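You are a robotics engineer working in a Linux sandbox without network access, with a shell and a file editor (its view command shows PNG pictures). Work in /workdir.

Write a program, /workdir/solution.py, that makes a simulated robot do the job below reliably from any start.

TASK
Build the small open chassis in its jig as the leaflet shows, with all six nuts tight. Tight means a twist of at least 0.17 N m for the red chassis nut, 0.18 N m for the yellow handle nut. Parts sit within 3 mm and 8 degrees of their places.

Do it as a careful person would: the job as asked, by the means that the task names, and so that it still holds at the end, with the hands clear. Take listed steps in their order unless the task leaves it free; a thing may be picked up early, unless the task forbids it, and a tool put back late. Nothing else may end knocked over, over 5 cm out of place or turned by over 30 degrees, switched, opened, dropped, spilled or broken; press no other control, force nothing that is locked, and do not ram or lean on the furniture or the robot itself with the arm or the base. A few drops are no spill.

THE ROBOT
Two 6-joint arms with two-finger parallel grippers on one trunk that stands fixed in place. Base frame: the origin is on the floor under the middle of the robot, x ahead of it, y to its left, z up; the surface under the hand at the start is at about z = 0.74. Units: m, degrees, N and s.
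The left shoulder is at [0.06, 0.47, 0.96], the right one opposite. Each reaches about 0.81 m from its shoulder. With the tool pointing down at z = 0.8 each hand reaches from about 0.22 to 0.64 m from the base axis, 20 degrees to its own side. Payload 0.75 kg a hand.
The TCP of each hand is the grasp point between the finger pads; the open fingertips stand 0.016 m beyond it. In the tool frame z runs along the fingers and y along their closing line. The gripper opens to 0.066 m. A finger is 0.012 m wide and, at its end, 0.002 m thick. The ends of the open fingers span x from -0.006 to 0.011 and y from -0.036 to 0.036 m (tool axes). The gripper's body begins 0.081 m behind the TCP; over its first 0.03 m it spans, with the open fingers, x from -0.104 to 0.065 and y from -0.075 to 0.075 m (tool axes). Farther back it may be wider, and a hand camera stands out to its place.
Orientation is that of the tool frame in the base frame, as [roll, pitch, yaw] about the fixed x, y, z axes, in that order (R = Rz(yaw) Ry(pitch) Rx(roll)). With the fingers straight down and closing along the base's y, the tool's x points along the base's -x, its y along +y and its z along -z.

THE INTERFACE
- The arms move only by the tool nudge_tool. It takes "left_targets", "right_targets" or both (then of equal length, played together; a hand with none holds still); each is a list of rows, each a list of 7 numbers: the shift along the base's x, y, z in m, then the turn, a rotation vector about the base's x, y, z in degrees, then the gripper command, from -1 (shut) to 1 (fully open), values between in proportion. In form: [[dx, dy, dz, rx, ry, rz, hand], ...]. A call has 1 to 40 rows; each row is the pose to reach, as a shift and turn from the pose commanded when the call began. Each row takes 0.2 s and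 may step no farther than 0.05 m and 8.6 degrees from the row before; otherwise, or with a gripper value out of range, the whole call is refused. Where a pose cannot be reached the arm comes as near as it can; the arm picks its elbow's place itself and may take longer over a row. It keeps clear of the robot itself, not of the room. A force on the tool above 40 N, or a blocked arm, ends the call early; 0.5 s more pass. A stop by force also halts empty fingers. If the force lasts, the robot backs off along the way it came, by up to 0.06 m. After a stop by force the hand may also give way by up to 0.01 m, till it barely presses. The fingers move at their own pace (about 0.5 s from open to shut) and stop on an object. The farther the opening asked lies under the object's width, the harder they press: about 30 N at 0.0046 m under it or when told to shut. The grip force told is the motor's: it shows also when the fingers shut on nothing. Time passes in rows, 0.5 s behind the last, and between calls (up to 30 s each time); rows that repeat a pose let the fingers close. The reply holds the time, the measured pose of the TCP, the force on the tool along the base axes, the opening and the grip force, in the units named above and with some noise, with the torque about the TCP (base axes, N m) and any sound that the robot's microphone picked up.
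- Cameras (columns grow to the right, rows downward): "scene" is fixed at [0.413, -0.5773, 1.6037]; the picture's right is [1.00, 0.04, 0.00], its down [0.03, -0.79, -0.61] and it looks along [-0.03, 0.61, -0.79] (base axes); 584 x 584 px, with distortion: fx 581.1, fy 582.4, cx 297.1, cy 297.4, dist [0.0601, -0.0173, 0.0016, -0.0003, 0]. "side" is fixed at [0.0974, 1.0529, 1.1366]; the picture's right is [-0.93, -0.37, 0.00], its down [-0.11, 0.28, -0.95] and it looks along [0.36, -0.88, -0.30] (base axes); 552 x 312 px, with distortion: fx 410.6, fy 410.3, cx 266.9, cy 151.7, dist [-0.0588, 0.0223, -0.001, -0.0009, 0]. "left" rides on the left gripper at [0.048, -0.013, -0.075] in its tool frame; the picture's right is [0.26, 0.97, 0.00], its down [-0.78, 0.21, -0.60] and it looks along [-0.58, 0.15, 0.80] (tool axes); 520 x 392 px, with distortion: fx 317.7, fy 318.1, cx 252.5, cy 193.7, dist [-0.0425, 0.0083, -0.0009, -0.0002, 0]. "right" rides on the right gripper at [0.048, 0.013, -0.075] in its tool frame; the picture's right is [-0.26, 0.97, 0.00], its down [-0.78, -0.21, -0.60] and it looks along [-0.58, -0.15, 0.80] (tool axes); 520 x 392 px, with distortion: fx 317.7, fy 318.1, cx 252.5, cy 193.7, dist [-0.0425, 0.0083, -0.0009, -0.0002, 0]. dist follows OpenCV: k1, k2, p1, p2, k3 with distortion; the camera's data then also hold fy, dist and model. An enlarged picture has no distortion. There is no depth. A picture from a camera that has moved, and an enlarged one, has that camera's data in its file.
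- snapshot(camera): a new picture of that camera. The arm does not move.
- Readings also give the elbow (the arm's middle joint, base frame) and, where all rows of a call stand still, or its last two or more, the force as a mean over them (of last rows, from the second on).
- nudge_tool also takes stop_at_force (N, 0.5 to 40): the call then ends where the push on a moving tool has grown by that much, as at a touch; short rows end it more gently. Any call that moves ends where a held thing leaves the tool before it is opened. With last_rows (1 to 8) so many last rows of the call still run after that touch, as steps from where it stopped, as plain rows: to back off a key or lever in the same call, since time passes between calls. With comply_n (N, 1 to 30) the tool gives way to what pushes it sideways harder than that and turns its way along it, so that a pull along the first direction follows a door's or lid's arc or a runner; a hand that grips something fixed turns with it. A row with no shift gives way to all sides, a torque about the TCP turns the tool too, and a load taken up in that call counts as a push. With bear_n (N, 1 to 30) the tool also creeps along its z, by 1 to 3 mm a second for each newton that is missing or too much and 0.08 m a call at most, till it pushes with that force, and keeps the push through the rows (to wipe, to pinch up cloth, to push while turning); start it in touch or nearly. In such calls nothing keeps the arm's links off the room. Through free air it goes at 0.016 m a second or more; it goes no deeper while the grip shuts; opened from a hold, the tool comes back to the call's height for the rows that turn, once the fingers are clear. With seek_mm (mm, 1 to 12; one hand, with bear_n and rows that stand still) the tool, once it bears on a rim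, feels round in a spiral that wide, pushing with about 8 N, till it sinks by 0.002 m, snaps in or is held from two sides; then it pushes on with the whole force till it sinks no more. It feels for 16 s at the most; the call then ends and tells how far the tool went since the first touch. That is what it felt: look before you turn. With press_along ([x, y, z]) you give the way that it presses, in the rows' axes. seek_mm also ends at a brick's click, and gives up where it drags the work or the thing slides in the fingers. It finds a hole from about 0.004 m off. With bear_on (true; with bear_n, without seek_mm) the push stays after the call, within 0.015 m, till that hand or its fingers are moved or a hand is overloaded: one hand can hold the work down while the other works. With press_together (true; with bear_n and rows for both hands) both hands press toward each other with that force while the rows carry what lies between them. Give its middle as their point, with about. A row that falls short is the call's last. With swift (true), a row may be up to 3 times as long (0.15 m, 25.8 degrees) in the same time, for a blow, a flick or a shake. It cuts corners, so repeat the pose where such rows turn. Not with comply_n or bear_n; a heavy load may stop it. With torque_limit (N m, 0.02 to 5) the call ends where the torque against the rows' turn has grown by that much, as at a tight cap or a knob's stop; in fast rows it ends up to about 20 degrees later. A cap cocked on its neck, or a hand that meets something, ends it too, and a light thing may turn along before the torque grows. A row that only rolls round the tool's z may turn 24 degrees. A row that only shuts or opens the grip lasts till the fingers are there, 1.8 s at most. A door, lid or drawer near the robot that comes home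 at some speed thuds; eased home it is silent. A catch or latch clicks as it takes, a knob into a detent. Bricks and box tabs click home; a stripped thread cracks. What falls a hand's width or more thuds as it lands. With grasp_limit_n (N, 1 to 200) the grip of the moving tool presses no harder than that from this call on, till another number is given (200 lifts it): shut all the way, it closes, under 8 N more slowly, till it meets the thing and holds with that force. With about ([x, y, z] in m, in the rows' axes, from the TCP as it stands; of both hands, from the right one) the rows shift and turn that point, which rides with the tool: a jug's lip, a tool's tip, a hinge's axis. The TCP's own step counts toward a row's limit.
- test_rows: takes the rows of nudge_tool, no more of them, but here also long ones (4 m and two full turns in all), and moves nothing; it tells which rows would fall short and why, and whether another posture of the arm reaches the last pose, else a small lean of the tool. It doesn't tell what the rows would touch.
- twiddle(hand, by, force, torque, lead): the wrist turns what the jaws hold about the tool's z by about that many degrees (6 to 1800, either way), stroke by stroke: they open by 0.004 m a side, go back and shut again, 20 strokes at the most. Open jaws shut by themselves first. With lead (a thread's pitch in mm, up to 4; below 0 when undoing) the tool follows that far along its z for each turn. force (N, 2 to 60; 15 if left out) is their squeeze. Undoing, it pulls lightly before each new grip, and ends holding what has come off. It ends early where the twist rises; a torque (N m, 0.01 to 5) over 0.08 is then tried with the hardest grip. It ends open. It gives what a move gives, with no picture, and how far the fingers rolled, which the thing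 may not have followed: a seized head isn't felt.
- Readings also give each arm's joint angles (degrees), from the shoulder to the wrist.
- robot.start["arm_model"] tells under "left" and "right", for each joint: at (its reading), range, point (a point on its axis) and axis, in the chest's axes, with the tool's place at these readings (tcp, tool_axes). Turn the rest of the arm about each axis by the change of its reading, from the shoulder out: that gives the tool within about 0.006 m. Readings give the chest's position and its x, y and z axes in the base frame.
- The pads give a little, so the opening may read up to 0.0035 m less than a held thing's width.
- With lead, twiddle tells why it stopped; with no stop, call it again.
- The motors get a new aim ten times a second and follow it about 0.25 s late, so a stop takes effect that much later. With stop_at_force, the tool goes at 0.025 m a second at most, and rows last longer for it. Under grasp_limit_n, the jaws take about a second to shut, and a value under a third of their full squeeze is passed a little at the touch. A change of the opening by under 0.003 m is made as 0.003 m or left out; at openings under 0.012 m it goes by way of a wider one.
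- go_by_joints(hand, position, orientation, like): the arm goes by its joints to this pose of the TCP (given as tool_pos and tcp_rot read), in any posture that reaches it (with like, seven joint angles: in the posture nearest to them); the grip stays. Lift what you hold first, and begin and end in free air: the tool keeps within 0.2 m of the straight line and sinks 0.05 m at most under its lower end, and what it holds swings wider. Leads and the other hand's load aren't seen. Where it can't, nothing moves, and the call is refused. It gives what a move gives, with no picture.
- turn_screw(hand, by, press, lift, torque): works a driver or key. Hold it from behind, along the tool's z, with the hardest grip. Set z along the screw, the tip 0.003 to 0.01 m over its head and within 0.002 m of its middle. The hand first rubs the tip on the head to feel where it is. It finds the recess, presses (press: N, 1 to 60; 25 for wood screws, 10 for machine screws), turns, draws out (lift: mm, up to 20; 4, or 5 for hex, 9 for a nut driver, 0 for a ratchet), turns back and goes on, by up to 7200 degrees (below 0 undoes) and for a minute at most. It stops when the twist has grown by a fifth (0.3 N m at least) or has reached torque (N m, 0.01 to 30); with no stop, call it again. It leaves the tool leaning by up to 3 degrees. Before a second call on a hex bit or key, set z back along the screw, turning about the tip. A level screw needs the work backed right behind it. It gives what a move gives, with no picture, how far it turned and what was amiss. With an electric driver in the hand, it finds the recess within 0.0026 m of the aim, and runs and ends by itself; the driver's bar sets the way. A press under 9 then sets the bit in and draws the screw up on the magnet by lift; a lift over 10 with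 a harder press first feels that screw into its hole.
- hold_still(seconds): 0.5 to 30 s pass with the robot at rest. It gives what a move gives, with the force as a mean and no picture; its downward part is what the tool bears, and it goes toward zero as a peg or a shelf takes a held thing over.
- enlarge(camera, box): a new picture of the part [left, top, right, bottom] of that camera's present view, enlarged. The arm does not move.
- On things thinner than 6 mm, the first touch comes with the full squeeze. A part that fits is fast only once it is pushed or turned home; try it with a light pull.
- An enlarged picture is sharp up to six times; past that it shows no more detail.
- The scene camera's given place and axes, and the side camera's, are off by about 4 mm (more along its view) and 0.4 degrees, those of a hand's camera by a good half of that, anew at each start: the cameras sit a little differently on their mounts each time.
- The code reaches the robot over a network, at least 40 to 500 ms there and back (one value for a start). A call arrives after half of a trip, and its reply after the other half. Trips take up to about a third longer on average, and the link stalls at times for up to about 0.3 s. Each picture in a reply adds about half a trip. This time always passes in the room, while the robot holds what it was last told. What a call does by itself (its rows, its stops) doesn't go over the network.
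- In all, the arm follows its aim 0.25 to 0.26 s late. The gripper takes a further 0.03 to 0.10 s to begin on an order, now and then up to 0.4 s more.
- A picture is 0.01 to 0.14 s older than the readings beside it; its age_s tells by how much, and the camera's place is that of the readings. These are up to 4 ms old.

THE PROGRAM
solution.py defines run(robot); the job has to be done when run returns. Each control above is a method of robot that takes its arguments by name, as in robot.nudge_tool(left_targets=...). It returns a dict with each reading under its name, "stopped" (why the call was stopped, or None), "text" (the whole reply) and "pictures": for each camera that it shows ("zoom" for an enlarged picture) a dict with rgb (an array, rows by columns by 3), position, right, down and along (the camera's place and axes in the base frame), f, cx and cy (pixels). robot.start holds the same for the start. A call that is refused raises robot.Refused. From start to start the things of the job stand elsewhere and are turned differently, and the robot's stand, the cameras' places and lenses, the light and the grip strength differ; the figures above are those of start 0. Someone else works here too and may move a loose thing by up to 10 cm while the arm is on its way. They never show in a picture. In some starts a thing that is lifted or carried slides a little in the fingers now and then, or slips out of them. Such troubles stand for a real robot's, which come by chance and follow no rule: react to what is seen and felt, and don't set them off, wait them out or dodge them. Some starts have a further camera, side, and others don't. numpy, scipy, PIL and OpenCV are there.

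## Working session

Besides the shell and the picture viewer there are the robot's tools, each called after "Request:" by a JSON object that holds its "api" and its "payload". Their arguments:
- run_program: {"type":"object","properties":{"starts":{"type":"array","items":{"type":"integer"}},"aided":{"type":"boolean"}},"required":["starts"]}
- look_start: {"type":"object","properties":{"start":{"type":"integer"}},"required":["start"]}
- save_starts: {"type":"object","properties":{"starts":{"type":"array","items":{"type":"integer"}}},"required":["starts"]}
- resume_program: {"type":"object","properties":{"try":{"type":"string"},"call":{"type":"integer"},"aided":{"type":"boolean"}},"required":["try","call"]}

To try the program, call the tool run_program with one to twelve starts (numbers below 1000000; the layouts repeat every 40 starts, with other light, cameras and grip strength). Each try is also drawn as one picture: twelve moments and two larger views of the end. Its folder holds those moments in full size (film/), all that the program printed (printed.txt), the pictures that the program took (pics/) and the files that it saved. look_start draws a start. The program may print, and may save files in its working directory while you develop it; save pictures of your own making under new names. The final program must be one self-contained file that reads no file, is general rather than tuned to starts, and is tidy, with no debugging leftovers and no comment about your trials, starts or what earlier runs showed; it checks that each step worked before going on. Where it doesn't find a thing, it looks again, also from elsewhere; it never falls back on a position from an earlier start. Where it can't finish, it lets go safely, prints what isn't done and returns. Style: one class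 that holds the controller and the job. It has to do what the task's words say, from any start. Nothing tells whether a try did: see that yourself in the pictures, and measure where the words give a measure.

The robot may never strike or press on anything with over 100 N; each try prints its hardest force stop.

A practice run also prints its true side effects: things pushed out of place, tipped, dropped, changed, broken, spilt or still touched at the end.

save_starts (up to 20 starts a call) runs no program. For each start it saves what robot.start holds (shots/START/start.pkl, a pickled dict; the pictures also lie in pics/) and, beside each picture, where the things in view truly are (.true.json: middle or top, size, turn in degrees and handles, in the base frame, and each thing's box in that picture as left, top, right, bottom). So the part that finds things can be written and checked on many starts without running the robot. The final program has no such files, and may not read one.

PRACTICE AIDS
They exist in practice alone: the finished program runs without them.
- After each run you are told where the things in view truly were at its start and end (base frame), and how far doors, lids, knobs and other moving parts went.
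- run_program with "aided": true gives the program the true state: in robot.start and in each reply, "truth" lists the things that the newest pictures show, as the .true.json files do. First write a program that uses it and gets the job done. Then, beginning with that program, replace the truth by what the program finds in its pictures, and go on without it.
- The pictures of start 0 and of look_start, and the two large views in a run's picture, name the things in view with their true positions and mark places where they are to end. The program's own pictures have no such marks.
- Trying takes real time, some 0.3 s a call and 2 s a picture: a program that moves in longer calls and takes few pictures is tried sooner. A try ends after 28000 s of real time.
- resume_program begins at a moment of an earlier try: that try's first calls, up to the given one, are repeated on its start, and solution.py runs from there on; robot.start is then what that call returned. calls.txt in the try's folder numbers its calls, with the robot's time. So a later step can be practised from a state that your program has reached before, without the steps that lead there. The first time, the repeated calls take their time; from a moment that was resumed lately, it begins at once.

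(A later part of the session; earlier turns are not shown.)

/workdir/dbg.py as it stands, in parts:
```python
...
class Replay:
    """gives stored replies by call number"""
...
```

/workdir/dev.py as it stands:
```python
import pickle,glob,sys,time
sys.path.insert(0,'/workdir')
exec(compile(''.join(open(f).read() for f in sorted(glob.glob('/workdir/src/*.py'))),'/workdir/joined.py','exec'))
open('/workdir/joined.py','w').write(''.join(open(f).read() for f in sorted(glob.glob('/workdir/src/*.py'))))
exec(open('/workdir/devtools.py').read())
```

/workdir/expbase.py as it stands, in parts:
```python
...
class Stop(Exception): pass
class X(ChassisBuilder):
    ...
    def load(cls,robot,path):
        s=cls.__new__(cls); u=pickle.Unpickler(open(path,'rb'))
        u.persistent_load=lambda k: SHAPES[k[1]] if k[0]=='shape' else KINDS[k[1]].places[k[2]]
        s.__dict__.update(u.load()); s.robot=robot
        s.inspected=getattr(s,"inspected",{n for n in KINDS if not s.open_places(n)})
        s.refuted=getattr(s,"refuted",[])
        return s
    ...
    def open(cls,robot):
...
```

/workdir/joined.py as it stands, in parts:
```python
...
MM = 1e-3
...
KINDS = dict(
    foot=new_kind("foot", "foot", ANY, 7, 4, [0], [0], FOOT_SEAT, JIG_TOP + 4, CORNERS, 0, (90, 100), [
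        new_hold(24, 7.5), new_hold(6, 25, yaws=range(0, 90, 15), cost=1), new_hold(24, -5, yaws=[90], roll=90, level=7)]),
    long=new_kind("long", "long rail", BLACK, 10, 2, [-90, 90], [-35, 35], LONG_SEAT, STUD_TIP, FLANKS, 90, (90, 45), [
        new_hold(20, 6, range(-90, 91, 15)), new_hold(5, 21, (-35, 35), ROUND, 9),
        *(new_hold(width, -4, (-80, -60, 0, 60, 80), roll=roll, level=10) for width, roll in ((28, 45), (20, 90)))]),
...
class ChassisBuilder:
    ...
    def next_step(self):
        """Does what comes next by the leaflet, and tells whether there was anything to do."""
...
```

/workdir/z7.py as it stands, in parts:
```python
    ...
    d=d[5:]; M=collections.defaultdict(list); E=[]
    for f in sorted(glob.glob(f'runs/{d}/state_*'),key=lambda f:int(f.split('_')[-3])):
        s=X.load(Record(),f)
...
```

```bash
cd /workdir && cp -r src src_042 && cat > y1.py <<'EOF'
# record all fits of a logged run
from dbg import *
import inspect as I
d=sys.argv[1]; R=[]
def log(*a): pass
class Y(X):
    def dump(s): pass
    def look(s,cam,*a,**k):
        v=super().look(cam,*a,**k); v.call=s.ncall; v.cam=cam; return v
    def fit(s,views,movers,start=3*MM):
        def rec(p): return Record(kind=p.kind,pose=p.pose,place=None if p.place is None else [k for k,q in enumerate(KINDS[p.kind].places) if q is p.place][0],mover=next((k for k,(m,_) in enumerate(movers) if m is p),None))
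        r=Record(stack=[f.function for f in I.stack(0)[1:7]],call=s.ncall,start=start,doubts=[c for _,c in movers],movers=[rec(m) for m,_ in movers],held=any(a.held is movers[0][0] for a in s.arms.values()),
                 standing=[rec(p) for p in s.standing()],views=[Record(call=v.call,cam=v.cam,pose=v.eye.pose,doubt=v.eye.doubt,screens=v.screens) for v in views],jig=s.jig.pose,leaflet=s.leaflet.pose)
        out=super().fit(views,movers,start); r.result=movers[0][0].pose; r.match=movers[0][0].match; r.eyes=[v.eye.pose for v in views]; R.append(r); return out
    def survey(s,focus=None): raise Stop()
    def confirm(s,*a): raise Stop()
    def plan(s,*a): raise Stop()
rob=None
for f in sorted(glob.glob(f'runs/{d}/state_*'),key=lambda f:int(f.split('_')[-3])):
    s=Y.load(Record(),f); s.save=False
    if s.upset or s.ncall>int(sys.argv[2]): continue
    rob=rob or Replay(d,s); rob.x=s; s.robot=rob
    try: s.next_step()
    except Stop: pass
    except Exception as e: print(d,s.ncall,repr(e)[:80])
pickle.dump(R,open(f'fits_{d}.pkl','wb')); print(d,len(R),time.process_time())
EOF
export OMP_NUM_THREADS=1; (python3 y1.py 043_start275 1050; python3 y1.py 043_start247 9999) > y1a.txt 2>&1 & (python3 y1.py 043_start250 9999; python3 y1.py 043_start256 9999) > y1b.txt 2>&1; wait; cat y1a.txt y1b.txt; ls -la fits_*
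```

```text
  57   192s   travel right [40.8 56.0 49.4 3.5 54.2 -4.8] [0.0 -0.1 0.4 -0.1 -0.4 -0.1] 0.2s
  59   192s     fit3 foot m=0.69 n=169 d [-0.2 -1.2 0.1 -0.3 -0.0 -0.2] sd [0.1 0.1 0.2 0.5 0.5 0.4] eyes [0.7, 0.76] [-0.2 -0.9 -0.2 -0.1 0.0 -0.1] 0.1s
  59   192s    measured foot [-0.5 -1.0 15.8 -0.3 -0.4 0.1] F [2.9 2.9 3.9] gap 4.4
  62   197s     settle 3 q3 50 [1.1 1.2 4.5 0.3 -0.6 0.2]
  64   197s     fit4 foot m=0.69 n=169 d [-0.1 0.2 -0.3 -0.1 0.1 -0.0] sd [0.1 0.1 0.1 0.5 0.5 0.4] eyes [0.68, 0.76] [-0.0 0.2 -0.1 -0.0 0.1 -0.0] 0.1s
  64   197s    measured foot [1.2 1.2 7.3 0.2 -0.5 0.2] F [10.3 8.8 -1.3] gap 4.4
  71   207s     settle 7 q3 51 [0.8 0.6 4.2 0.4 -0.9 0.2]
  74   209s     fit5 foot m=0.69 n=150 d [-0.1 0.2 -0.1 0.1 0.1 0.0] sd [0.1 0.1 0.1 0.5 0.5 0.4] eyes [0.7, 0.75] [-0.0 0.1 -0.0 -0.0 0.0 0.0] 0.1s
  74   209s    measured foot [-0.4 -0.4 2.2 0.4 -0.6 0.2] F [2.9 2.7 3.4] gap 4.4
  77   212s     fit6 foot m=0.71 n=148 d [0.1 -0.3 0.1 0.0 -0.0 -0.1] sd [0.1 0.1 0.1 0.5 0.5 0.4] eyes [0.71, 0.76] [0.1 -0.3 0.2 -0.0 0.0 -0.0] 0.1s
  77   212s    measured foot [-0.3 -0.3 0.8 0.4 -0.6 0.1] F [1.8 1.4 4.0] gap 4.4
  81   217s     fit7 foot m=0.74 n=246 d [-0.3 -0.3 0.0 -0.1 -0.1 0.1] sd [0.1 0.1 0.1 0.1 0.1 0.5] eyes [0.74, 0.77] [-0.4 0.3 0.1 -0.0 -0.2 -0.0] 0.1s
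  81   217s    measured foot [-0.3 -0.3 0.0 -0.1 -0.1 0.1] F [16.6 14.7 -5.3] gap 12.2
  81   217s DELIVERED foot [59.8 -90.2 8.3 -0.0 0.0 90.1] True
  97   263s   travel left [-38.1 54.2 55.7 12.0 63.4 -41.8] [0.0 -0.2 0.1 -0.0 -0.2 0.1] 0.2s
  99   263s     fit9 foot m=0.70 n=132 d [-0.8 -0.5 -0.0 -0.2 -0.5 0.2] sd [0.2 0.1 0.3 0.2 0.5 0.6] eyes [0.73, 0.65] [-0.5 -0.5 0.0 -0.1 0.0 0.1] 0.1s
  99   263s    measured foot [0.3 -0.4 17.1 -0.4 -0.8 0.1] F [1.6 -1.0 2.8] gap 22.8
 111   279s     settle 12 q3 56 [1.6 -1.2 6.7 -0.5 -0.9 0.1]
 113   279s     fit10 foot m=0.71 n=133 d [0.1 0.3 0.0 0.2 -0.3 0.3] sd [0.2 0.1 0.3 0.2 0.5 0.6] eyes [0.72, 0.67] [0.1 0.3 -0.1 -0.0 -0.0 0.0] 0.1s
 113   279s    measured foot [2.0 -0.6 10.2 -0.4 -1.3 0.4] F [11.6 -10.0 -7.2] gap 22.8
 117   285s     settle 4 q3 55 [1.8 -1.3 5.6 -0.4 -1.1 0.5]
 120   287s     fit11 foot m=0.72 n=103 d [0.7 -0.2 -0.5 -0.2 1.0 -0.9] sd [0.2 0.2 0.3 0.3 0.5 0.9] eyes [0.73, 0.64] [0.0 -0.4 0.2 0.0 0.0 -0.0] 0.1s
 120   287s    measured foot [0.5 0.5 0.1 -0.2 0.5 -0.3] F [-6.9 4.9 3.6] gap 22.8
 124   292s     fit12 foot m=0.71 n=137 d [-0.4 0.2 0.4 0.1 -0.4 0.3] sd [0.2 0.1 0.5 0.2 0.3 0.5] eyes [0.72, 0.73] [0.1 0.5 0.4 -0.1 0.0 0.0] 0.1s
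 124   292s    measured foot [-0.4 0.2 0.4 0.1 -0.4 0.3] F [0.8 -1.4 -7.2] gap 29.9
 124   292s DELIVERED foot [59.6 90.2 8.3 -0.0 0.0 90.3] True
 143   342s   travel right [49.6 53.9 55.5 1.8 70.2 -40.4] [0.1 0.2 -0.1 0.1 0.0 -0.0] 0.2s
 145   342s     fit14 foot m=0.71 n=171 d [0.0 -0.2 0.4 0.4 -0.1 -0.5] sd [0.1 0.1 0.1 0.2 0.2 0.4] eyes [0.7, 0.74] [0.1 -0.5 -0.6 -0.1 0.1 -0.0] 0.1s
 145   342s    measured foot [-0.8 -0.4 13.1 0.2 0.1 -0.4] F [-1.2 -1.6 3.0] gap 22.8
 160   362s     settle 15 q3 55 [0.7 0.9 4.7 0.4 -0.2 -0.1]
 162   362s     fit15 foot m=0.72 n=172 d [-0.0 -0.2 0.1 -0.1 0.0 0.1] sd [0.1 0.1 0.1 0.2 0.2 0.4] eyes [0.71, 0.74] [0.1 -0.2 0.2 -0.0 0.1 0.0] 0.1s
 162   362s    measured foot [0.8 0.6 7.8 0.4 -0.3 0.0] F [-1.2 -1.0 -1.1] gap 22.8
 163   364s     settle 1 q3 55 [1.5 1.8 6.0 0.6 -0.4 0.0]
 166   366s     fit16 foot m=0.73 n=107 d [0.2 0.4 -0.6 -0.1 -0.1 0.2] sd [0.1 0.1 0.2 0.3 0.2 0.8] eyes [0.69, 0.74] [-0.1 0.1 -0.4 0.1 -0.1 -0.0] 0.1s
 166   366s    measured foot [-0.3 -0.1 -0.4 -0.1 -0.1 0.3] F [-12.5 -15.2 2.4] gap 22.8
 170   371s     fit17 foot m=0.79 n=232 d [-0.4 -0.4 0.0 -0.1 0.1 0.1] sd [0.1 0.1 0.2 0.2 0.1 0.5] eyes [0.71, 0.76] [0.2 0.4 0.4 -0.1 0.1 0.1] 0.1s
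 170   371s    measured foot [-0.4 -0.4 0.0 -0.1 0.1 0.1] F [1.9 2.5 -7.1] gap 29.9
 170   371s DELIVERED foot [-60.4 -90.4 8.2 -0.0 0.0 90.1] True
 188   419s   travel left [-42.3 43.8 76.6 1.4 64.6 -41.2] [0.1 -0.0 -0.0 -0.1 -0.0 0.2] 0.2s
 190   419s     fit19 foot m=0.68 n=126 d [-0.2 -0.3 -0.2 0.4 -0.5 0.3] sd [0.1 0.2 0.4 0.2 0.3 0.5] eyes [0.7, 0.72] [-0.1 -0.6 -0.3 0.1 0.1 0.0] 0.1s
 190   419s    measured foot [0.9 0.4 15.7 0.2 -0.7 0.3] F [0.6 -0.3 3.3] gap 22.8
 209   444s     settle 19 q3 77 [1.7 -2.2 6.4 -0.3 -0.9 0.4]
 211   444s     fit20 foot m=0.69 n=129 d [-0.4 -0.0 0.2 0.1 0.1 -0.2] sd [0.1 0.1 0.4 0.2 0.3 0.5] eyes [0.71, 0.72] [-0.4 -0.2 0.2 0.1 0.0 -0.0] 0.1s
 211   444s    measured foot [2.0 -1.9 9.8 -0.2 -0.9 0.3] F [3.0 -3.0 -1.8] gap 22.8
 211   444s     settle 0 q3 77 [2.0 -1.9 6.6 -0.2 -0.9 0.3]
 214   447s     fit21 foot m=0.72 n=120 d [0.3 -0.1 -0.1 -0.0 0.1 0.1] sd [0.1 0.2 0.4 0.2 0.3 0.6] eyes [0.72, 0.71] [0.4 -0.1 0.0 -0.0 0.1 0.1] 0.1s
 214   447s    measured foot [-0.3 0.5 0.6 0.4 -0.1 0.4] F [-4.3 4.0 2.9] gap 22.8
 218   452s     fit22 foot m=0.73 n=108 d [-0.1 0.4 -0.6 0.3 -0.0 1.0] sd [0.2 0.2 0.7 0.2 0.2 0.6] eyes [0.72, 0.74] [-0.0 -0.2 0.3 0.1 -0.1 -0.0] 0.1s
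 218   452s    measured foot [-0.1 0.4 -0.6 0.3 -0.0 1.0] F [0.0 -1.4 -6.8] gap 29.9
 218   452s DELIVERED foot [-60.1 90.4 8.2 -0.0 0.0 91.0] True
 221   465s   travel left [60.0 -35.0 125.0 0.0 80.0 0.0] [0.3 -0.1 -0.3 -0.3 0.2 0.4] 0.2s
 222   465s INSPECT foot 1
 237   506s   travel left [-33.9 54.8 45.6 -17.0 68.9 61.5] [0.0 -0.1 0.4 -0.1 -0.4 0.3] 0.2s
 239   506s     fit24 long m=0.62 n=257 d [-0.3 2.8 0.4 0.2 0.1 -0.0] sd [0.3 0.3 0.5 0.2 0.3 0.1] eyes [0.61, 0.74] [-0.4 0.7 -0.5 0.1 0.2 0.3] 0.1s
 239   506s    measured long [1.0 3.0 61.7 0.3 -0.8 -0.1] F [2.3 -2.2 2.9] gap 19.0
 253   524s     settle 14 q3 45 [0.6 -0.4 3.7 -0.5 -0.3 -0.2]
 255   524s     fit25 long m=0.64 n=270 d [0.4 -0.2 -0.5 -0.2 -0.1 0.1] sd [0.3 0.3 0.5 0.2 0.3 0.1] eyes [0.62, 0.72] [-0.1 0.2 -0.3 -0.0 -0.0 0.1] 0.1s
 255   524s    measured long [0.8 -0.9 56.3 -0.7 -0.4 -0.0] F [0.8 -1.0 -1.9] gap 19.0
 270   544s     settle 15 q3 46 [1.6 -0.4 5.0 -1.0 -0.4 0.0]
 273   546s     fit26 long m=0.64 n=264 d [0.1 -0.0 0.5 0.2 0.2 -0.0] sd [0.3 0.3 0.5 0.2 0.3 0.1] eyes [0.63, 0.71] [0.3 -0.2 0.9 0.2 0.0 -0.1] 0.1s
 273   546s    measured long [-0.7 0.6 48.7 -0.4 0.5 -0.1] F [-8.1 5.9 2.4] gap 19.0
 276   551s     fit27 long m=0.62 n=240 d [-0.3 -0.2 0.2 0.2 0.7 0.2] sd [0.3 0.3 0.6 0.1 0.3 0.1] eyes [0.6, 0.64] [-0.4 -0.5 0.4 0.2 -0.2 0.1] 0.1s
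 276   551s    measured long [0.1 -0.7 -0.6 -0.1 0.9 0.2] F [-0.7 1.6 4.5] gap 19.0
 280   555s     fit28 long m=0.66 n=299 d [-0.1 -0.0 -0.1 -0.2 0.7 0.4] sd [0.2 0.2 0.3 0.2 0.3 0.1] eyes [0.72, 0.67] [-0.5 1.1 1.4 -0.1 -0.1 -0.0] 0.1s
 280   555s    measured long [-0.1 -0.0 -0.1 -0.2 0.7 0.4] F [16.1 -10.7 -6.0] gap 26.2
 280   555s DELIVERED long [59.6 -0.1 22.6 -0.0 0.0 90.3] True
 308   624s   travel left [-47.4 40.7 69.7 -2.2 63.9 44.7] [-0.0 -0.2 0.3 -0.2 -0.1 -0.1] 0.1s
043_start275 309 KeyError(309)
 341   671s   travel left [60.0 -35.0 125.0 0.0 80.0 0.0] [0.2 -0.3 -0.3 0.1 0.2 0.1] 0.2s
 342   671s INSPECT long 1
043_start275 342 KeyError(342)
 357   703s STOPPED stopped in row 4 (left hand): the held thing left the tool; the commanded pose is now the measured one
 357   703s TEXT ['stopped in row 4 (left hand): the held thing left the tool; the commanded pose is now the measured one']
043_start275 357 RuntimeError('stopped in row 4 (left hand): the held thing left the tool; the co
 378   760s   travel left [-57.6 31.3 103.5 5.8 47.2 30.9] [0.0 -0.1 -0.1 0.0 0.2 -0.0] 0.2s
043_start275 379 KeyError(379)
 463  1015s   travel right [53.0 43.1 65.3 -17.2 60.7 61.3] [0.1 -0.1 0.2 -0.1 -0.1 0.2] 0.2s
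043_start275 464 KeyError(464)
043_start275 527 KeyError(527)
 541  1156s   travel left [60.0 -35.0 125.0 0.0 80.0 0.0] [0.5 -0.2 0.1 -0.2 -0.1 0.3] 0.2s
 542  1162s   travel right [64.8 45.1 77.5 2.9 36.6 -5.5] [0.2 -0.1 -0.1 -0.3 -0.0 0.2] 0.1s
 542  1162s      felt C1[18.2,-23.1,2.7] C1[19.9,-21.6,3.6]
043_start275 543 KeyError(543)
 565  1216s   travel left [-42.4 38.0 73.5 5.1 69.5 -43.3] [0.1 -0.3 0.3 0.0 0.1 0.1] 0.2s
043_start275 566 KeyError(566)
 618  1298s   travel left [-44.0 36.7 76.6 9.8 65.3 -46.8] [-0.1 0.2 -0.2 0.1 0.0 -0.1] 0.1s
043_start275 619 KeyError(619)
 649  1345s   travel left [60.0 -35.0 125.0 0.0 80.0 0.0] [-0.0 -0.1 -0.1 0.1 0.1 0.1] 0.2s
 650  1345s INSPECT cross 1
 665  1379s   travel right [38.3 49.5 54.7 13.0 52.1 -26.8] [0.1 0.0 -0.3 0.4 0.1 -0.5] 0.1s
043_start275 666 KeyError(666)
 692  1409s STROKES right lean 40 -258 45
 693  1414s   travel right [31.7 45.2 66.6 42.0 46.0 -69.9] [-0.2 -0.2 0.3 0.2 0.1 -0.3] 0.1s
043_start275 694 KeyError(694)
 960  1951s   travel right [60.1 52.5 60.0 1.6 66.9 0.0] [-0.1 0.1 -0.2 0.1 0.1 -0.2] 0.1s
043_start275 961 KeyError(961)
 984  2005s   travel left [-34.5 48.7 53.6 -0.0 69.8 26.4] [-0.1 0.1 -0.2 0.2 -0.2 -0.1] 0.1s
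043_start275 985 KeyError(985)
043_start275 22 9.250722623
  58   188s   travel left [-41.9 57.0 48.2 -0.3 54.8 5.3] [-0.1 -0.4 1.0 0.2 -0.7 -0.1] 0.2s
  60   188s     fit3 foot m=0.56 n=116 d [-0.1 -0.3 -0.3 -0.1 0.2 0.0] sd [0.1 0.2 0.2 0.7 0.5 0.4] eyes [0.64, 0.6] [-0.3 0.0 -0.3 0.1 0.2 0.1] 0.1s
  60   188s    measured foot [-0.7 -0.5 15.2 -0.1 -0.4 -0.1] F [2.2 -0.6 3.5] gap 4.4
  61   190s     settle 1 q3 50 [0.9 -0.9 3.6 -0.4 -0.7 -0.1]
  63   190s     fit4 foot m=0.57 n=110 d [0.1 -0.1 0.0 -0.5 -0.1 -0.2] sd [0.1 0.2 0.2 0.7 0.6 0.4] eyes [0.62, 0.58] [0.2 -0.3 -0.1 0.0 0.0 0.1] 0.1s
  63   190s    measured foot [1.2 -1.1 6.8 -1.0 -0.8 -0.3] F [5.0 -4.3 2.3] gap 4.4
  64   191s     settle 1 q3 50 [0.6 -0.8 3.4 -0.9 -0.6 -0.3]
  67   193s     fit5 foot m=0.60 n=102 d [-0.0 0.0 -0.2 -0.1 -0.3 0.1] sd [0.1 0.2 0.2 0.7 0.6 0.5] eyes [0.65, 0.57] [-0.1 0.1 -0.3 0.0 -0.0 -0.1] 0.1s
  67   193s    measured foot [-0.1 -0.1 1.4 -1.0 -0.9 -0.1] F [1.4 -3.1 3.8] gap 4.4
  70   194s     fit6 foot m=0.64 n=55 d [0.0 0.0 0.2 -0.5 -0.4 0.2] sd [0.2 0.2 0.3 0.9 0.8 0.6] eyes [0.64, 0.61] [-0.1 -0.0 0.2 0.1 -0.0 0.0] 0.1s
  70   194s    measured foot [0.5 -0.4 0.4 -0.4 -0.7 0.2] F [-16.4 15.5 5.1] gap 4.4
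  74   198s     fit7 foot m=0.72 n=221 d [0.6 -0.5 -0.2 0.1 -0.2 0.3] sd [0.1 0.1 0.2 0.2 0.1 0.3] eyes [0.67, 0.66] [-0.0 0.1 0.1 0.0 -0.0 0.0] 0.1s
  74   198s    measured foot [0.6 -0.5 -0.2 0.1 -0.2 0.3] F [13.1 -12.2 -4.9] gap 12.2
  74   198s DELIVERED foot [60.9 89.3 8.2 0.0 -0.0 0.3] True
  91   240s   travel right [35.6 56.5 50.4 -4.4 69.2 38.1] [-0.2 0.1 -0.5 0.0 0.5 -0.2] 0.2s
  93   240s     fit9 foot m=0.62 n=162 d [-0.4 -1.1 0.9 -0.2 -0.4 -0.0] sd [0.1 0.1 0.2 0.2 0.3 0.4] eyes [0.71, 0.67] [-0.2 -1.0 -0.1 0.1 0.0 -0.0] 0.1s
  93   240s    measured foot [1.2 -2.7 17.6 -0.3 -0.5 -0.1] F [3.3 2.0 4.1] gap 22.8
  95   242s     settle 2 q3 50 [1.1 0.3 3.6 0.3 -0.2 -0.0]
  97   242s     fit10 foot m=0.63 n=166 d [-0.1 -0.2 0.0 -0.0 -0.1 -0.0] sd [0.1 0.1 0.2 0.2 0.3 0.4] eyes [0.67, 0.64] [-0.0 -0.2 -0.1 0.0 -0.0 0.1] 0.1s
  97   242s    measured foot [1.1 0.2 6.6 0.2 -0.4 -0.0] F [-11.1 -7.8 -0.5] gap 22.8
 100   246s     settle 3 q3 49 [1.6 1.0 5.5 0.2 -0.4 0.0]
 103   248s     fit11 foot m=0.72 n=114 d [-0.0 0.1 -0.2 -0.1 -0.1 0.0] sd [0.1 0.1 0.3 0.3 0.4 0.8] eyes [0.72, 0.65] [-0.0 0.1 -0.2 -0.0 0.0 0.1] 0.1s
 103   248s    measured foot [-0.2 -0.6 0.2 -0.3 0.0 0.0] F [-16.1 -11.4 2.2] gap 22.8
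 107   252s     fit12 foot m=0.74 n=190 d [-0.2 -0.4 0.0 -0.0 0.0 -0.6] sd [0.1 0.1 0.1 0.2 0.2 0.4] eyes [0.73, 0.7] [-0.0 0.1 0.2 0.0 -0.0 -0.1] 0.1s
 107   252s    measured foot [-0.2 -0.4 0.0 -0.0 0.0 -0.6] F [1.6 1.7 -5.8] gap 29.9
 107   252s DELIVERED foot [59.5 -90.6 8.3 0.0 -0.0 -90.6] True
 124   295s   travel left [-51.0 54.9 53.7 2.1 71.5 40.2] [-0.1 -0.0 -0.1 -0.2 0.0 0.3] 0.2s
 126   295s     fit14 foot m=0.71 n=244 d [0.1 0.8 -0.4 -0.0 -0.2 0.2] sd [0.1 0.1 0.2 0.2 0.1 0.4] eyes [0.67, 0.71] [0.1 0.2 -0.4 0.1 0.1 0.0] 0.1s
 126   295s    measured foot [-0.4 -0.7 15.5 -0.3 -0.2 -0.1] F [1.4 -1.9 3.0] gap 22.8
 141   311s     settle 15 q3 54 [0.5 -1.5 3.7 -0.5 -0.4 -0.2]
 143   311s     fit15 foot m=0.71 n=244 d [0.1 0.2 -0.1 0.1 0.0 0.0] sd [0.1 0.1 0.2 0.2 0.1 0.4] eyes [0.66, 0.71] [0.2 0.1 -0.1 0.0 0.1 0.0] 0.1s
 143   311s    measured foot [0.8 -1.7 6.9 -0.5 -0.4 -0.2] F [8.2 -10.8 -2.3] gap 22.8
 144   312s     settle 1 q3 54 [0.7 -1.3 3.7 -0.5 -0.3 -0.2]
 147   314s     fit16 foot m=0.73 n=231 d [0.1 -0.2 -0.0 -0.2 -0.0 -0.2] sd [0.1 0.1 0.2 0.2 0.1 0.4] eyes [0.65, 0.72] [0.2 -0.1 -0.0 -0.0 0.0 -0.0] 0.1s
 147   314s    measured foot [-0.3 0.2 0.7 -0.2 -0.0 -0.3] F [-10.5 12.6 3.2] gap 22.8
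 151   318s     fit17 foot m=0.70 n=230 d [-0.3 0.2 -0.2 -0.2 -0.2 -0.2] sd [0.1 0.2 0.2 0.1 0.1 0.4] eyes [0.63, 0.7] [-0.6 -0.1 -0.0 0.0 -0.2 0.0] 0.1s
 151   318s    measured foot [-0.3 0.2 -0.2 -0.2 -0.2 -0.2] F [1.1 -1.4 -6.5] gap 29.9
 151   318s DELIVERED foot [-60.0 90.4 8.2 0.0 -0.0 -0.2] True
 168   356s STOPPED stopped in row 5 (right hand): the held thing left the tool; the commanded pose is now the measured one
 168   356s TEXT ['stopped in row 5 (right hand): the held thing left the tool; the commanded pose is now the measured one']
043_start247 168 RuntimeError('stopped in row 5 (right hand): the held thing left the tool; the c
 190   414s STOPPED stopped in row 4 (right hand): the held thing left the tool; the commanded pose is now the measured one
043_start247 190 RuntimeError('stopped in row 4 (right hand): the held thing left the tool; the c
 212   474s   travel right [47.2 34.6 94.6 -17.1 42.0 60.5] [0.2 -0.1 0.3 -0.1 -0.3 0.3] 0.2s
043_start247 213 KeyError(213)
 231   496s   travel right [-60.0 -35.0 125.0 0.0 80.0 0.0] [-0.0 0.4 -0.4 -0.0 0.2 -0.1] 0.2s
 232   496s INSPECT foot 1
043_start247 232 KeyError(232)
 248   535s   travel right [32.4 52.3 51.6 26.9 62.5 -66.9] [-0.1 -0.1 0.3 0.3 -0.1 -0.2] 0.2s
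043_start247 249 KeyError(249)
 294   606s   travel left [-51.0 52.0 49.8 -12.0 63.8 44.9] [-0.1 -0.2 0.7 0.0 -0.6 0.1] 0.2s
043_start247 295 KeyError(295)
 371   700s   travel right [50.1 48.3 54.3 -1.2 77.9 -38.6] [0.0 -0.0 0.3 0.2 -0.1 -0.1] 0.1s
043_start247 372 KeyError(372)
 393   728s   travel right [-60.0 -35.0 125.0 0.0 80.0 0.0] [0.1 -0.2 -0.1 -0.3 0.2 -0.0] 0.2s
 394   728s INSPECT long 1
043_start247 394 KeyError(394)
 408   758s   travel left [-50.9 50.0 52.8 14.1 68.2 -53.4] [-0.1 0.1 -0.1 -0.0 -0.0 0.1] 0.2s
043_start247 409 KeyError(409)
 442   802s   travel left [-61.7 39.7 87.4 -9.6 39.7 37.0] [-0.2 0.2 -0.2 -0.4 -0.0 0.5] 0.2s
043_start247 443 KeyError(443)
 466   851s   travel right [42.4 34.9 79.6 -8.4 59.0 47.4] [-0.1 0.1 -0.2 0.1 0.1 -0.1] 0.1s
043_start247 467 KeyError(467)
 524   920s   travel right [-60.0 -35.0 125.0 0.0 80.0 0.0] [0.0 0.0 -0.5 0.2 0.1 -0.1] 0.2s
 525   920s INSPECT cross 1
043_start247 525 KeyError(525)
 541   952s   travel left [-39.5 50.4 53.4 -9.8 52.8 26.4] [0.2 0.1 -0.0 0.1 -0.3 -0.0] 0.2s
043_start247 542 KeyError(542)
 608  1010s STROKES left lean 45 -56 45
 609  1016s   travel left [-31.8 44.7 70.7 -48.2 42.2 79.4] [-0.0 0.1 -0.5 0.3 0.1 -0.8] 0.1s
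043_start247 611 KeyError(611)
 857  1477s STROKES left lean 40 -54 45
 859  1484s   travel left [-33.1 45.1 68.4 -39.3 43.1 69.4] [0.1 0.1 0.0 -0.3 -0.1 0.3] 0.1s
< truncated lines 173-386 >
...ier 1
043_start250 1304 KeyError(1304)
1320  2716s   travel left [-47.1 40.5 49.9 -11.6 76.1 47.4] [0.1 -0.2 0.7 -0.2 -0.3 0.0] 0.3s
043_start250 1321 KeyError(1321)
1352  2777s   travel left [-37.2 23.8 76.3 1.3 81.3 -34.6] [-0.1 -0.2 0.2 0.0 -0.0 -0.2] 0.3s
043_start250 1353 KeyError(1353)
1390  2836s   travel left [60.0 -35.0 125.0 0.0 80.0 0.0] [-0.3 0.1 0.0 0.0 0.0 -0.2] 0.1s
1391  2836s INSPECT upright 1
043_start250 1391 KeyError(1391)
1406  2875s   travel left [-43.0 31.5 67.8 -1.3 78.4 50.6] [-0.1 -0.4 0.8 0.1 -0.2 -0.3] 0.2s
043_start250 1407 KeyError(1407)
1510  3036s   travel left [60.0 -35.0 125.0 0.0 80.0 0.0] [0.1 -0.1 -0.1 0.1 0.2 -0.0] 0.2s
1511  3036s INSPECT handle 1
043_start250 1511 KeyError(1511)
1527  3073s   travel right [54.6 42.1 54.5 -8.8 65.4 9.5] [-0.1 -0.4 0.6 -0.1 -0.4 0.0] 0.2s
043_start250 1528 KeyError(1528)
1571  3140s STROKES left lean 15 -60 45
1573  3153s   travel right [-60.0 -35.0 125.0 0.0 80.0 0.0] [0.1 -0.6 0.2 0.1 -0.3 0.2] 0.2s
1576  3165s   travel left [-48.4 41.4 51.9 -6.9 75.2 37.4] [0.1 -0.4 0.9 -0.2 -0.6 0.3] 0.2s
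043_start250 1577 KeyError(1577)
1816  3669s STROKES left lean 20 -63 45
1818  3675s   travel left [-47.0 38.2 59.7 -11.6 67.6 44.1] [-0.0 0.1 -0.2 -0.1 0.2 0.2] 0.1s
043_start250 1819 KeyError(1819)
1860  3766s   travel right [64.0 41.3 83.3 -5.9 56.3 3.0] [0.2 -0.0 -0.4 0.0 0.4 -0.1] 0.2s
043_start250 1861 KeyError(1861)
1885  3824s   travel left [-37.5 25.3 81.2 1.8 74.4 -4.5] [0.3 0.4 -0.7 0.1 0.4 -0.1] 0.1s
043_start250 1886 KeyError(1886)
1903  3846s STROKES left lean 0 -237 315
1904  3850s   travel left [-37.3 23.8 80.1 1.2 76.8 -1.0] [0.1 0.0 0.0 0.0 0.0 0.3] 0.1s
043_start250 1905 KeyError(1905)
1999  4052s STROKES left lean 10 -236 315
2001  4060s   travel left [-37.9 17.2 92.5 2.4 61.2 -1.8] [-0.2 0.2 -0.4 0.2 -0.0 -0.0] 0.1s
043_start250 2002 KeyError(2002)
2030  4139s   travel left [60.0 -35.0 125.0 0.0 80.0 0.0] [-0.2 -0.0 -0.4 -0.2 0.1 -0.1] 0.2s
2031  4139s INSPECT yellow 1
043_start250 2031 KeyError(2031)
043_start250 39 31.278795798
  58   204s   travel left [-45.5 54.5 52.4 -1.7 56.1 -0.9] [0.1 0.0 -0.2 -0.0 0.4 0.0] 0.3s
  60   204s     fit3 foot m=0.64 n=112 d [0.4 -0.2 1.2 -0.5 0.1 -0.2] sd [0.1 0.1 0.1 0.7 0.6 0.4] eyes [0.72, 0.69] [0.4 -0.0 0.5 -0.1 0.0 -0.0] 0.1s
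  60   204s    measured foot [1.5 0.7 17.7 -0.3 0.0 -0.2] F [3.1 -3.6 3.5] gap 4.3
  71   220s     settle 11 q3 52 [1.3 -0.9 4.5 -0.5 0.1 -0.2]
  73   220s     fit4 foot m=0.66 n=118 d [-0.3 -0.1 0.3 -0.1 -0.5 0.0] sd [0.1 0.1 0.1 0.7 0.6 0.4] eyes [0.72, 0.69] [-0.3 -0.1 0.1 -0.0 -0.0 -0.0] 0.1s
  73   220s    measured foot [1.1 -0.9 7.7 -0.5 -0.4 -0.2] F [3.9 -3.7 -0.9] gap 4.3
  73   220s     settle 0 q3 52 [1.1 -0.9 4.6 -0.5 -0.4 -0.2]
  76   223s     fit5 foot m=0.72 n=41 d [0.3 -0.3 -0.3 -0.6 -0.6 0.3] sd [0.2 0.3 0.2 1.0 1.0 0.7] eyes [0.73, 0.72] [0.1 0.0 -0.4 -0.0 -0.0 -0.0] 0.1s
  76   223s    measured foot [0.0 0.1 0.1 -0.7 -0.7 0.1] F [-8.6 7.7 3.6] gap 4.3
  80   228s     fit6 foot m=0.76 n=245 d [-0.1 0.3 -0.0 -0.1 -0.2 -0.1] sd [0.1 0.1 0.1 0.1 0.1 0.4] eyes [0.75, 0.7] [0.1 -0.1 0.3 0.0 0.1 -0.0] 0.1s
  80   228s    measured foot [-0.1 0.3 -0.0 -0.1 -0.2 -0.1] F [14.9 -16.5 -4.6] gap 12.5
  80   228s DELIVERED foot [59.4 -90.0 8.3 0.0 -0.0 -0.1] True
  96   278s   travel right [56.0 54.7 54.2 2.1 69.1 -37.9] [0.2 -0.1 0.3 0.0 -0.1 -0.1] 0.2s
  98   278s     fit8 foot m=0.73 n=175 d [-0.1 0.4 0.6 0.4 0.0 0.1] sd [0.1 0.1 0.3 0.3 0.2 0.5] eyes [0.73, 0.66] [-0.2 0.6 -0.4 -0.0 -0.1 0.0] 0.1s
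  98   278s    measured foot [-1.9 0.3 15.0 0.3 -0.1 0.4] F [1.0 1.4 2.9] gap 22.9
  99   280s     settle 1 q3 55 [1.1 1.0 4.6 0.6 -0.3 0.1]
 101   280s     fit9 foot m=0.73 n=174 d [-0.2 0.1 -0.1 0.1 -0.0 -0.1] sd [0.1 0.1 0.3 0.3 0.2 0.5] eyes [0.73, 0.69] [-0.2 0.1 -0.2 0.0 -0.0 -0.0] 0.1s
 101   280s    measured foot [1.2 0.4 7.4 0.6 -0.4 -0.0] F [-1.7 -2.4 3.4] gap 22.9
 117   303s     settle 16 q3 55 [0.3 1.5 4.3 0.7 -0.3 -0.0]
 120   305s     fit10 foot m=0.73 n=164 d [-0.1 -0.2 -0.1 -0.0 -0.0 0.1] sd [0.1 0.1 0.3 0.3 0.2 0.5] eyes [0.72, 0.69] [-0.1 -0.2 -0.0 -0.0 -0.0 0.0] 0.1s
 120   305s    measured foot [0.4 0.3 2.3 0.5 -0.4 0.1] F [0.0 0.2 4.0] gap 22.9
 123   308s     fit11 foot m=0.77 n=117 d [-0.2 0.2 -0.1 0.0 -0.1 0.0] sd [0.1 0.2 0.3 0.3 0.2 0.8] eyes [0.74, 0.7] [-0.3 0.2 -0.1 0.0 -0.1 -0.0] 0.1s
 123   308s    measured foot [0.2 -0.1 -0.3 0.3 -0.4 0.1] F [-3.6 -6.7 3.7] gap 22.9
 127   314s     fit12 foot m=0.78 n=211 d [0.3 -0.3 -0.4 0.0 -0.2 -0.0] sd [0.1 0.2 0.3 0.2 0.1 0.5] eyes [0.75, 0.69] [0.5 -0.3 0.5 -0.0 0.1 0.1] 0.1s
 127   314s    measured foot [0.3 -0.3 -0.4 0.0 -0.2 -0.0] F [1.3 2.6 -6.3] gap 29.9
 127   314s DELIVERED foot [-60.2 -90.0 8.3 0.0 0.0 90.0] True
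 144   365s   travel left [-31.3 45.5 71.7 -2.7 65.2 -31.3] [-0.0 -0.3 0.5 -0.2 -0.5 0.0] 0.2s
 146   365s     fit14 foot m=0.69 n=123 d [-0.4 0.1 1.3 -0.2 2.4 -0.1] sd [0.2 0.2 0.4 0.2 0.4 0.6] eyes [0.72, 0.7] [-0.0 0.0 0.1 0.0 -0.0 0.0] 0.1s
 146   365s    measured foot [-0.8 -0.6 18.5 -0.6 2.0 -0.1] F [3.1 -1.1 2.8] gap 22.9
 158   382s     settle 12 q3 72 [1.4 -1.2 5.1 -0.4 1.5 0.0]
 160   382s     fit15 foot m=0.66 n=118 d [-0.4 -0.1 0.2 -0.4 0.0 -0.1] sd [0.2 0.2 0.4 0.2 0.4 0.6] eyes [0.67, 0.67] [-0.3 0.1 0.0 0.0 -0.0 -0.0] 0.1s
 160   382s    measured foot [1.1 -1.2 8.4 -0.9 1.5 -0.1] F [-4.0 3.1 -0.5] gap 22.9
 161   385s     settle 1 q3 72 [2.0 -1.4 5.5 -0.9 1.3 -0.1]
 164   387s     fit16 foot m=0.69 n=123 d [0.3 -0.1 -0.4 0.2 -0.3 -0.1] sd [0.2 0.2 0.4 0.3 0.4 0.6] eyes [0.72, 0.67] [0.2 -0.2 -0.3 0.0 0.0 -0.1] 0.1s
 164   387s    measured foot [1.0 -1.3 4.3 -0.5 1.5 -0.2] F [-11.5 6.8 9.2] gap 22.9
 167   390s     fit17 foot m=0.68 n=121 d [0.1 0.3 0.6 0.0 0.4 0.2] sd [0.2 0.2 0.4 0.2 0.4 0.6] eyes [0.71, 0.68] [0.1 0.3 0.5 -0.0 -0.0 0.1] 0.1s
 167   390s    measured foot [1.9 -1.8 12.3 -0.7 1.6 -0.0] F [1.6 -1.4 -7.3] gap 22.9
 169   394s     settle 2 q3 74 [1.6 -1.0 4.3 -1.2 0.3 0.1]
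 171   394s     fit18 foot m=0.65 n=117 d [-0.4 -0.3 0.3 -0.0 0.2 0.0] sd [0.2 0.1 0.4 0.2 0.4 0.6] eyes [0.68, 0.69] [-0.4 -0.2 -0.1 -0.0 -0.1 -0.0] 0.1s
 171   394s    measured foot [1.5 -1.6 7.5 -1.3 0.3 0.0] F [15.1 -8.8 -6.0] gap 22.9
 192   424s     settle 21 q3 74 [0.6 -0.8 4.7 -1.1 0.6 -0.0]
 195   426s     fit19 foot m=0.70 n=119 d [0.3 -0.0 -0.8 0.1 0.4 0.0] sd [0.2 0.2 0.4 0.3 0.4 0.6] eyes [0.71, 0.69] [0.3 -0.2 -0.3 0.0 0.1 -0.0] 0.1s
 195   426s    measured foot [-0.8 0.4 1.0 -0.7 1.5 0.1] F [-7.0 4.7 5.8] gap 22.9
 199   431s     fit20 foot m=0.75 n=151 d [0.1 0.2 -0.1 -0.1 -0.0 0.8] sd [0.1 0.1 0.3 0.2 0.3 0.5] eyes [0.74, 0.68] [0.2 0.1 0.2 0.0 0.0 0.0] 0.1s
 199   431s    measured foot [0.1 0.2 -0.1 -0.1 -0.0 0.8] F [-0.4 -0.6 -7.0] gap 29.9
 199   431s DELIVERED foot [60.5 89.9 8.2 0.0 -0.0 0.8] True
 213   465s   travel left [-43.4 24.4 108.1 8.4 43.7 -51.4] [0.1 0.1 -0.1 -0.0 -0.2 0.1] 0.2s
 215   465s     fit22 foot m=0.60 n=110 d [-0.1 -0.0 0.9 0.7 0.3 1.0] sd [0.1 0.2 0.2 0.7 0.6 0.4] eyes [0.64, 0.72] [0.1 -0.1 -0.8 0.0 0.1 0.0] 0.1s
 215   465s    measured foot [1.1 0.3 15.9 0.8 0.2 0.9] F [1.3 -1.9 3.7] gap 4.3
 224   479s     settle 9 q3 108 [1.5 -1.2 4.5 0.9 0.1 -0.0]
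 226   479s     fit23 foot m=0.61 n=104 d [0.0 0.1 0.3 0.0 -0.4 -0.2] sd [0.1 0.2 0.2 0.7 0.6 0.4] eyes [0.66, 0.72] [0.0 -0.1 0.3 0.1 0.0 -0.0] 0.1s
 226   479s    measured foot [1.6 -1.3 7.6 0.9 -0.3 -0.2] F [1.5 -0.6 -1.3] gap 4.3
 226   479s     settle 0 q3 108 [1.6 -1.3 4.4 0.9 -0.3 -0.2]
 229   482s     fit24 foot m=0.63 n=94 d [0.0 0.2 -0.2 0.1 0.2 0.2] sd [0.1 0.2 0.2 0.8 0.7 0.5] eyes [0.63, 0.73] [0.1 0.1 -0.3 0.0 0.0 -0.0] 0.1s
 229   482s    measured foot [0.1 -0.1 1.2 1.4 0.2 0.0] F [0.8 -0.7 4.2] gap 4.3
 233   487s     fit25 foot m=0.78 n=223 d [0.2 -0.1 0.0 0.4 -0.2 -0.1] sd [0.1 0.1 0.2 0.2 0.1 0.4] eyes [0.75, 0.75] [-0.0 -0.7 0.1 0.1 -0.0 0.0] 0.1s
 233   487s    measured foot [0.2 -0.1 0.0 0.4 -0.2 -0.1] F [-0.4 0.2 -7.3] gap 12.2
 233   487s DELIVERED foot [-59.3 90.2 8.2 0.0 0.0 179.9] True
 235   499s   travel left [60.0 -35.0 125.0 0.0 80.0 0.0] [-0.2 -0.4 0.1 0.1 0.1 -0.1] 0.2s
 236   499s INSPECT foot 1
 251   538s   travel left [-38.0 49.5 51.9 -5.7 77.6 52.6] [-0.1 -0.1 0.2 0.0 -0.2 -0.1] 0.2s
 253   538s     fit27 long m=0.71 n=211 d [0.9 1.5 0.9 -0.8 -0.7 -0.3] sd [0.3 0.3 0.6 0.3 0.3 0.2] eyes [0.69, 0.73] [-0.5 1.9 2.4 -0.0 -0.1 0.3] 0.1s
 253   538s    measured long [1.3 1.8 64.7 -0.8 -1.7 -0.2] F [2.1 -1.8 3.0] gap 19.4
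 255   542s     settle 2 q3 50 [0.7 -0.5 4.3 -0.6 -0.5 -0.1]
 257   542s     fit28 long m=0.69 n=211 d [-0.3 0.6 -0.1 0.1 0.1 0.1] sd [0.3 0.3 0.6 0.3 0.3 0.2] eyes [0.68, 0.71] [-0.1 0.3 0.4 0.2 0.2 0.1] 0.1s
 257   542s    measured long [0.5 0.2 56.9 -0.4 -0.5 -0.1] F [-6.8 5.4 -2.4] gap 19.4
 261   549s     settle 4 q3 50 [0.8 -0.4 4.6 -0.6 -0.6 -0.0]
 264   551s     fit29 long m=0.67 n=211 d [-0.5 -0.3 1.2 0.5 1.0 0.2] sd [0.3 0.6 1.1 0.3 0.3 0.2] eyes [0.63, 0.71] [0.3 -1.3 -0.6 0.1 -0.1 -0.0] 0.1s
 264   551s    measured long [-1.0 1.1 50.0 0.5 0.9 0.2] F [-6.0 4.1 0.0] gap 19.4
 267   556s     fit30 long m=0.69 n=206 d [0.5 -0.0 -0.8 -0.5 -0.9 -0.3] sd [0.2 0.3 0.5 0.3 0.3 0.1] eyes [0.7, 0.72] [0.2 0.4 1.2 0.0 0.3 -0.2] 0.1s
 267   556s    measured long [0.7 -0.0 -1.8 -0.5 -0.9 -0.2] F [-1.5 1.9 4.2] gap 19.4
 271   561s     fit31 long m=0.67 n=297 d [0.6 -1.5 -2.5 -1.9 -0.4 -0.1] sd [0.1 0.1 0.4 0.2 0.2 0.1] eyes [0.68, 0.71] [0.4 -0.2 0.1 -0.0 0.1 -0.1] 0.1s
 271   561s    measured long [0.6 -1.5 -2.5 -1.9 -0.4 -0.2] F [0.4 0.8 -6.5] gap 26.4
043_start256 271 RuntimeError('the long rail has not stayed in its place')
 290   598s   travel left [-37.0 48.6 53.1 -2.7 81.1 52.8] [0.0 -0.3 0.5 -0.0 -0.4 -0.2] 0.1s
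043_start256 291 KeyError(291)
 326   661s   travel left [-51.1 39.0 71.7 1.5 76.0 37.5] [-0.0 -0.1 0.2 0.0 -0.2 0.0] 0.2s
043_start256 327 KeyError(327)
 379   733s   travel left [60.0 -35.0 125.0 0.0 80.0 0.0] [-0.3 -0.3 0.0 0.1 0.3 -0.4] 0.2s
 380   733s INSPECT long 1
043_start256 380 KeyError(380)
 394   768s   travel left [-54.4 48.6 54.2 10.3 71.8 -58.1] [-0.1 0.1 -0.1 0.1 0.1 0.1] 0.2s
043_start256 395 KeyError(395)
 457   864s   travel left [-39.6 23.6 99.0 5.9 52.7 -44.6] [0.0 0.2 0.0 -0.1 -0.1 0.2] 0.2s
043_start256 458 KeyError(458)
 491   921s   travel left [60.0 -35.0 125.0 0.0 80.0 0.0] [0.1 -0.2 -0.0 -0.1 0.1 0.0] 0.2s
 492   921s INSPECT cross 1
043_start256 492 KeyError(492)
 508   966s   travel right [46.3 51.6 50.8 6.2 55.5 -19.5] [0.0 -0.2 0.3 -0.0 -0.5 -0.1] 0.2s
043_start256 509 KeyError(509)
 529   990s STROKES left lean 35 -58 45
 531  1002s   travel right [-60.0 -35.0 125.0 0.0 80.0 0.0] [-0.1 -0.0 -0.1 0.1 -0.1 -0.2] 0.2s
 534  1015s   travel left [-37.3 44.1 66.2 -34.7 49.9 60.6] [0.1 0.0 0.3 -0.4 -0.2 0.6] 0.2s
043_start256 535 KeyError(535)
 779  1546s   travel right [56.7 49.2 52.2 -0.4 75.1 -6.5] [0.0 0.1 -0.2 -0.3 0.1 0.3] 0.2s
043_start256 780 KeyError(780)
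 797  1567s STROKES left lean 0 -256 315
 799  1581s   travel right [-60.0 -35.0 125.0 0.0 80.0 0.0] [0.1 0.1 -0.1 -0.2 0.2 0.1] 0.2s
 801  1593s   travel left [-54.2 47.8 51.1 -2.5 83.6 -0.8] [-0.0 0.3 -0.1 -0.3 0.1 0.1] 0.2s
043_start256 802 KeyError(802)
 855  1738s STROKES right lean 10 -306 90
 857  1752s   travel left [60.0 -35.0 125.0 0.0 80.0 0.0] [-0.2 -0.1 -0.4 0.1 0.2 -0.2] 0.2s
 860  1765s   travel right [59.7 45.8 57.0 -8.7 72.7 49.9] [0.0 -0.4 0.8 -0.3 -0.6 0.1] 0.2s
 860  1765s      felt 20.9/21(0-1.2) o-3
043_start256 861 KeyError(861)
 900  1859s   travel left [-22.3 25.1 106.9 -62.9 29.5 88.2] [0.1 0.1 -0.3 0.2 0.3 -0.1] 0.2s
043_start256 901 KeyError(901)
 929  1893s STROKES left lean 0 -235 315
 930  1902s   travel left [-31.6 39.1 67.3 -2.3 77.0 -0.4] [0.0 -0.4 0.2 0.0 -0.2 0.4] 0.1s
043_start256 931 KeyError(931)
1040  2144s   travel right [66.0 60.1 42.7 -9.5 34.2 9.0] [-0.0 -0.2 0.2 0.0 0.1 0.0] 0.2s
043_start256 1041 KeyError(1041)
1077  2188s STROKES left lean 0 -243 315
1079  2202s   travel right [-60.0 -35.0 125.0 0.0 80.0 0.0] [0.0 -0.3 -0.0 0.1 -0.1 -0.3] 0.2s
1080  2211s   travel left [-40.2 21.2 98.7 -2.6 62.8 -0.7] [-0.1 -0.2 0.0 0.2 -0.1 -0.1] 0.1s
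043_start256 1081 KeyError(1081)
1141  2366s   travel left [60.0 -35.0 125.0 0.0 80.0 0.0] [-0.2 0.2 -0.3 0.1 0.1 -0.1] 0.2s
1142  2366s INSPECT red 1
043_start256 1142 KeyError(1142)
1158  2422s   travel right [67.3 60.2 42.7 -35.7 68.5 75.7] [0.0 -0.3 0.6 0.1 -0.4 0.0] 0.2s
043_start256 1159 KeyError(1159)
1188  2487s   travel right [63.8 37.4 91.7 -1.4 53.0 -28.5] [0.1 0.1 -0.3 0.3 0.1 -0.3] 0.2s
043_start256 1189 KeyError(1189)
1212  2545s   travel left [-44.9 32.2 89.7 6.7 54.1 -50.5] [0.1 -0.0 0.1 -0.2 -0.1 0.2] 0.2s
043_start256 1213 KeyError(1213)
1264  2618s   travel left [60.0 -35.0 125.0 0.0 80.0 0.0] [0.2 -0.1 -0.0 -0.1 0.0 0.4] 0.2s
1265  2618s INSPECT carrier 1
043_start256 1265 KeyError(1265)
1281  2657s   travel left [-44.6 42.0 46.2 -17.1 80.9 46.5] [0.1 0.2 -0.0 -0.1 0.2 -0.0] 0.2s
043_start256 1282 KeyError(1282)
1318  2724s   travel left [-35.1 24.3 75.0 -2.6 83.6 -35.2] [0.1 -0.2 0.5 -0.0 -0.3 0.1] 0.2s
043_start256 1319 KeyError(1319)
1351  2776s   travel left [60.0 -35.0 125.0 0.0 80.0 0.0] [0.0 -0.1 0.0 0.2 -0.1 0.2] 0.1s
1352  2776s INSPECT upright 1
043_start256 1352 KeyError(1352)
1367  2815s   travel left [-35.1 24.2 80.9 -20.0 66.6 60.6] [-0.1 0.1 -0.0 -0.3 0.1 0.1] 0.2s
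043_start256 1368 KeyError(1368)
1396  2858s   travel left [60.0 -35.0 125.0 0.0 80.0 0.0] [-0.1 -0.1 0.1 0.2 0.1 -0.2] 0.1s
1397  2858s INSPECT handle 1
043_start256 1397 KeyError(1397)
1412  2893s   travel right [53.0 41.0 56.0 -3.8 64.6 6.3] [0.1 0.3 -0.3 -0.2 0.2 0.3] 0.1s
043_start256 1413 KeyError(1413)
1459  2962s STROKES left lean 15 -58 45
1461  2975s   travel right [-60.0 -35.0 125.0 0.0 80.0 0.0] [-0.1 -0.0 -0.1 0.3 0.1 0.1] 0.2s
1464  2987s   travel left [-46.6 41.6 50.6 -10.8 77.8 34.0] [-0.2 -0.0 0.1 0.0 -0.4 -0.0] 0.2s
043_start256 1465 KeyError(1465)
1719  3543s   travel right [65.3 50.9 63.3 -0.6 67.3 2.6] [-0.0 -0.1 0.1 0.0 -0.3 0.2] 0.2s
043_start256 1720 KeyError(1720)
1743  3599s   travel left [-35.3 26.1 80.0 -2.6 76.8 -5.3] [0.1 -0.2 0.3 -0.1 -0.4 0.0] 0.1s
043_start256 1744 KeyError(1744)
1761  3620s STROKES left lean 0 -239 315
1762  3623s   travel left [-35.2 24.6 78.5 -2.9 79.7 0.2] [-0.0 -0.0 0.1 -0.0 -0.1 -0.0] 0.1s
043_start256 1763 KeyError(1763)
1826  3786s STROKES left lean 10 -239 315
1828  3794s   travel left [-35.5 17.7 91.2 -2.5 63.8 -0.0] [-0.1 0.1 -0.3 0.1 0.3 -0.4] 0.1s
043_start256 1829 KeyError(1829)
1854  3868s   travel left [60.0 -35.0 125.0 0.0 80.0 0.0] [-0.2 0.3 -0.3 0.1 0.1 -0.4] 0.2s
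1855  3868s INSPECT yellow 1
043_start256 1855 KeyError(1855)
043_start256 25 28.277020596
-rw-r--r-- 1 agent agent 1071674 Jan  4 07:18 fits_043_start247.pkl
-rw-r--r-- 1 agent agent 1224036 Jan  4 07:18 fits_043_start250.pkl
-rw-r--r-- 1 agent agent 1135460 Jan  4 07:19 fits_043_start256.pkl
-rw-r--r-- 1 agent agent 1119165 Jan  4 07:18 fits_043_start275.pkl
```

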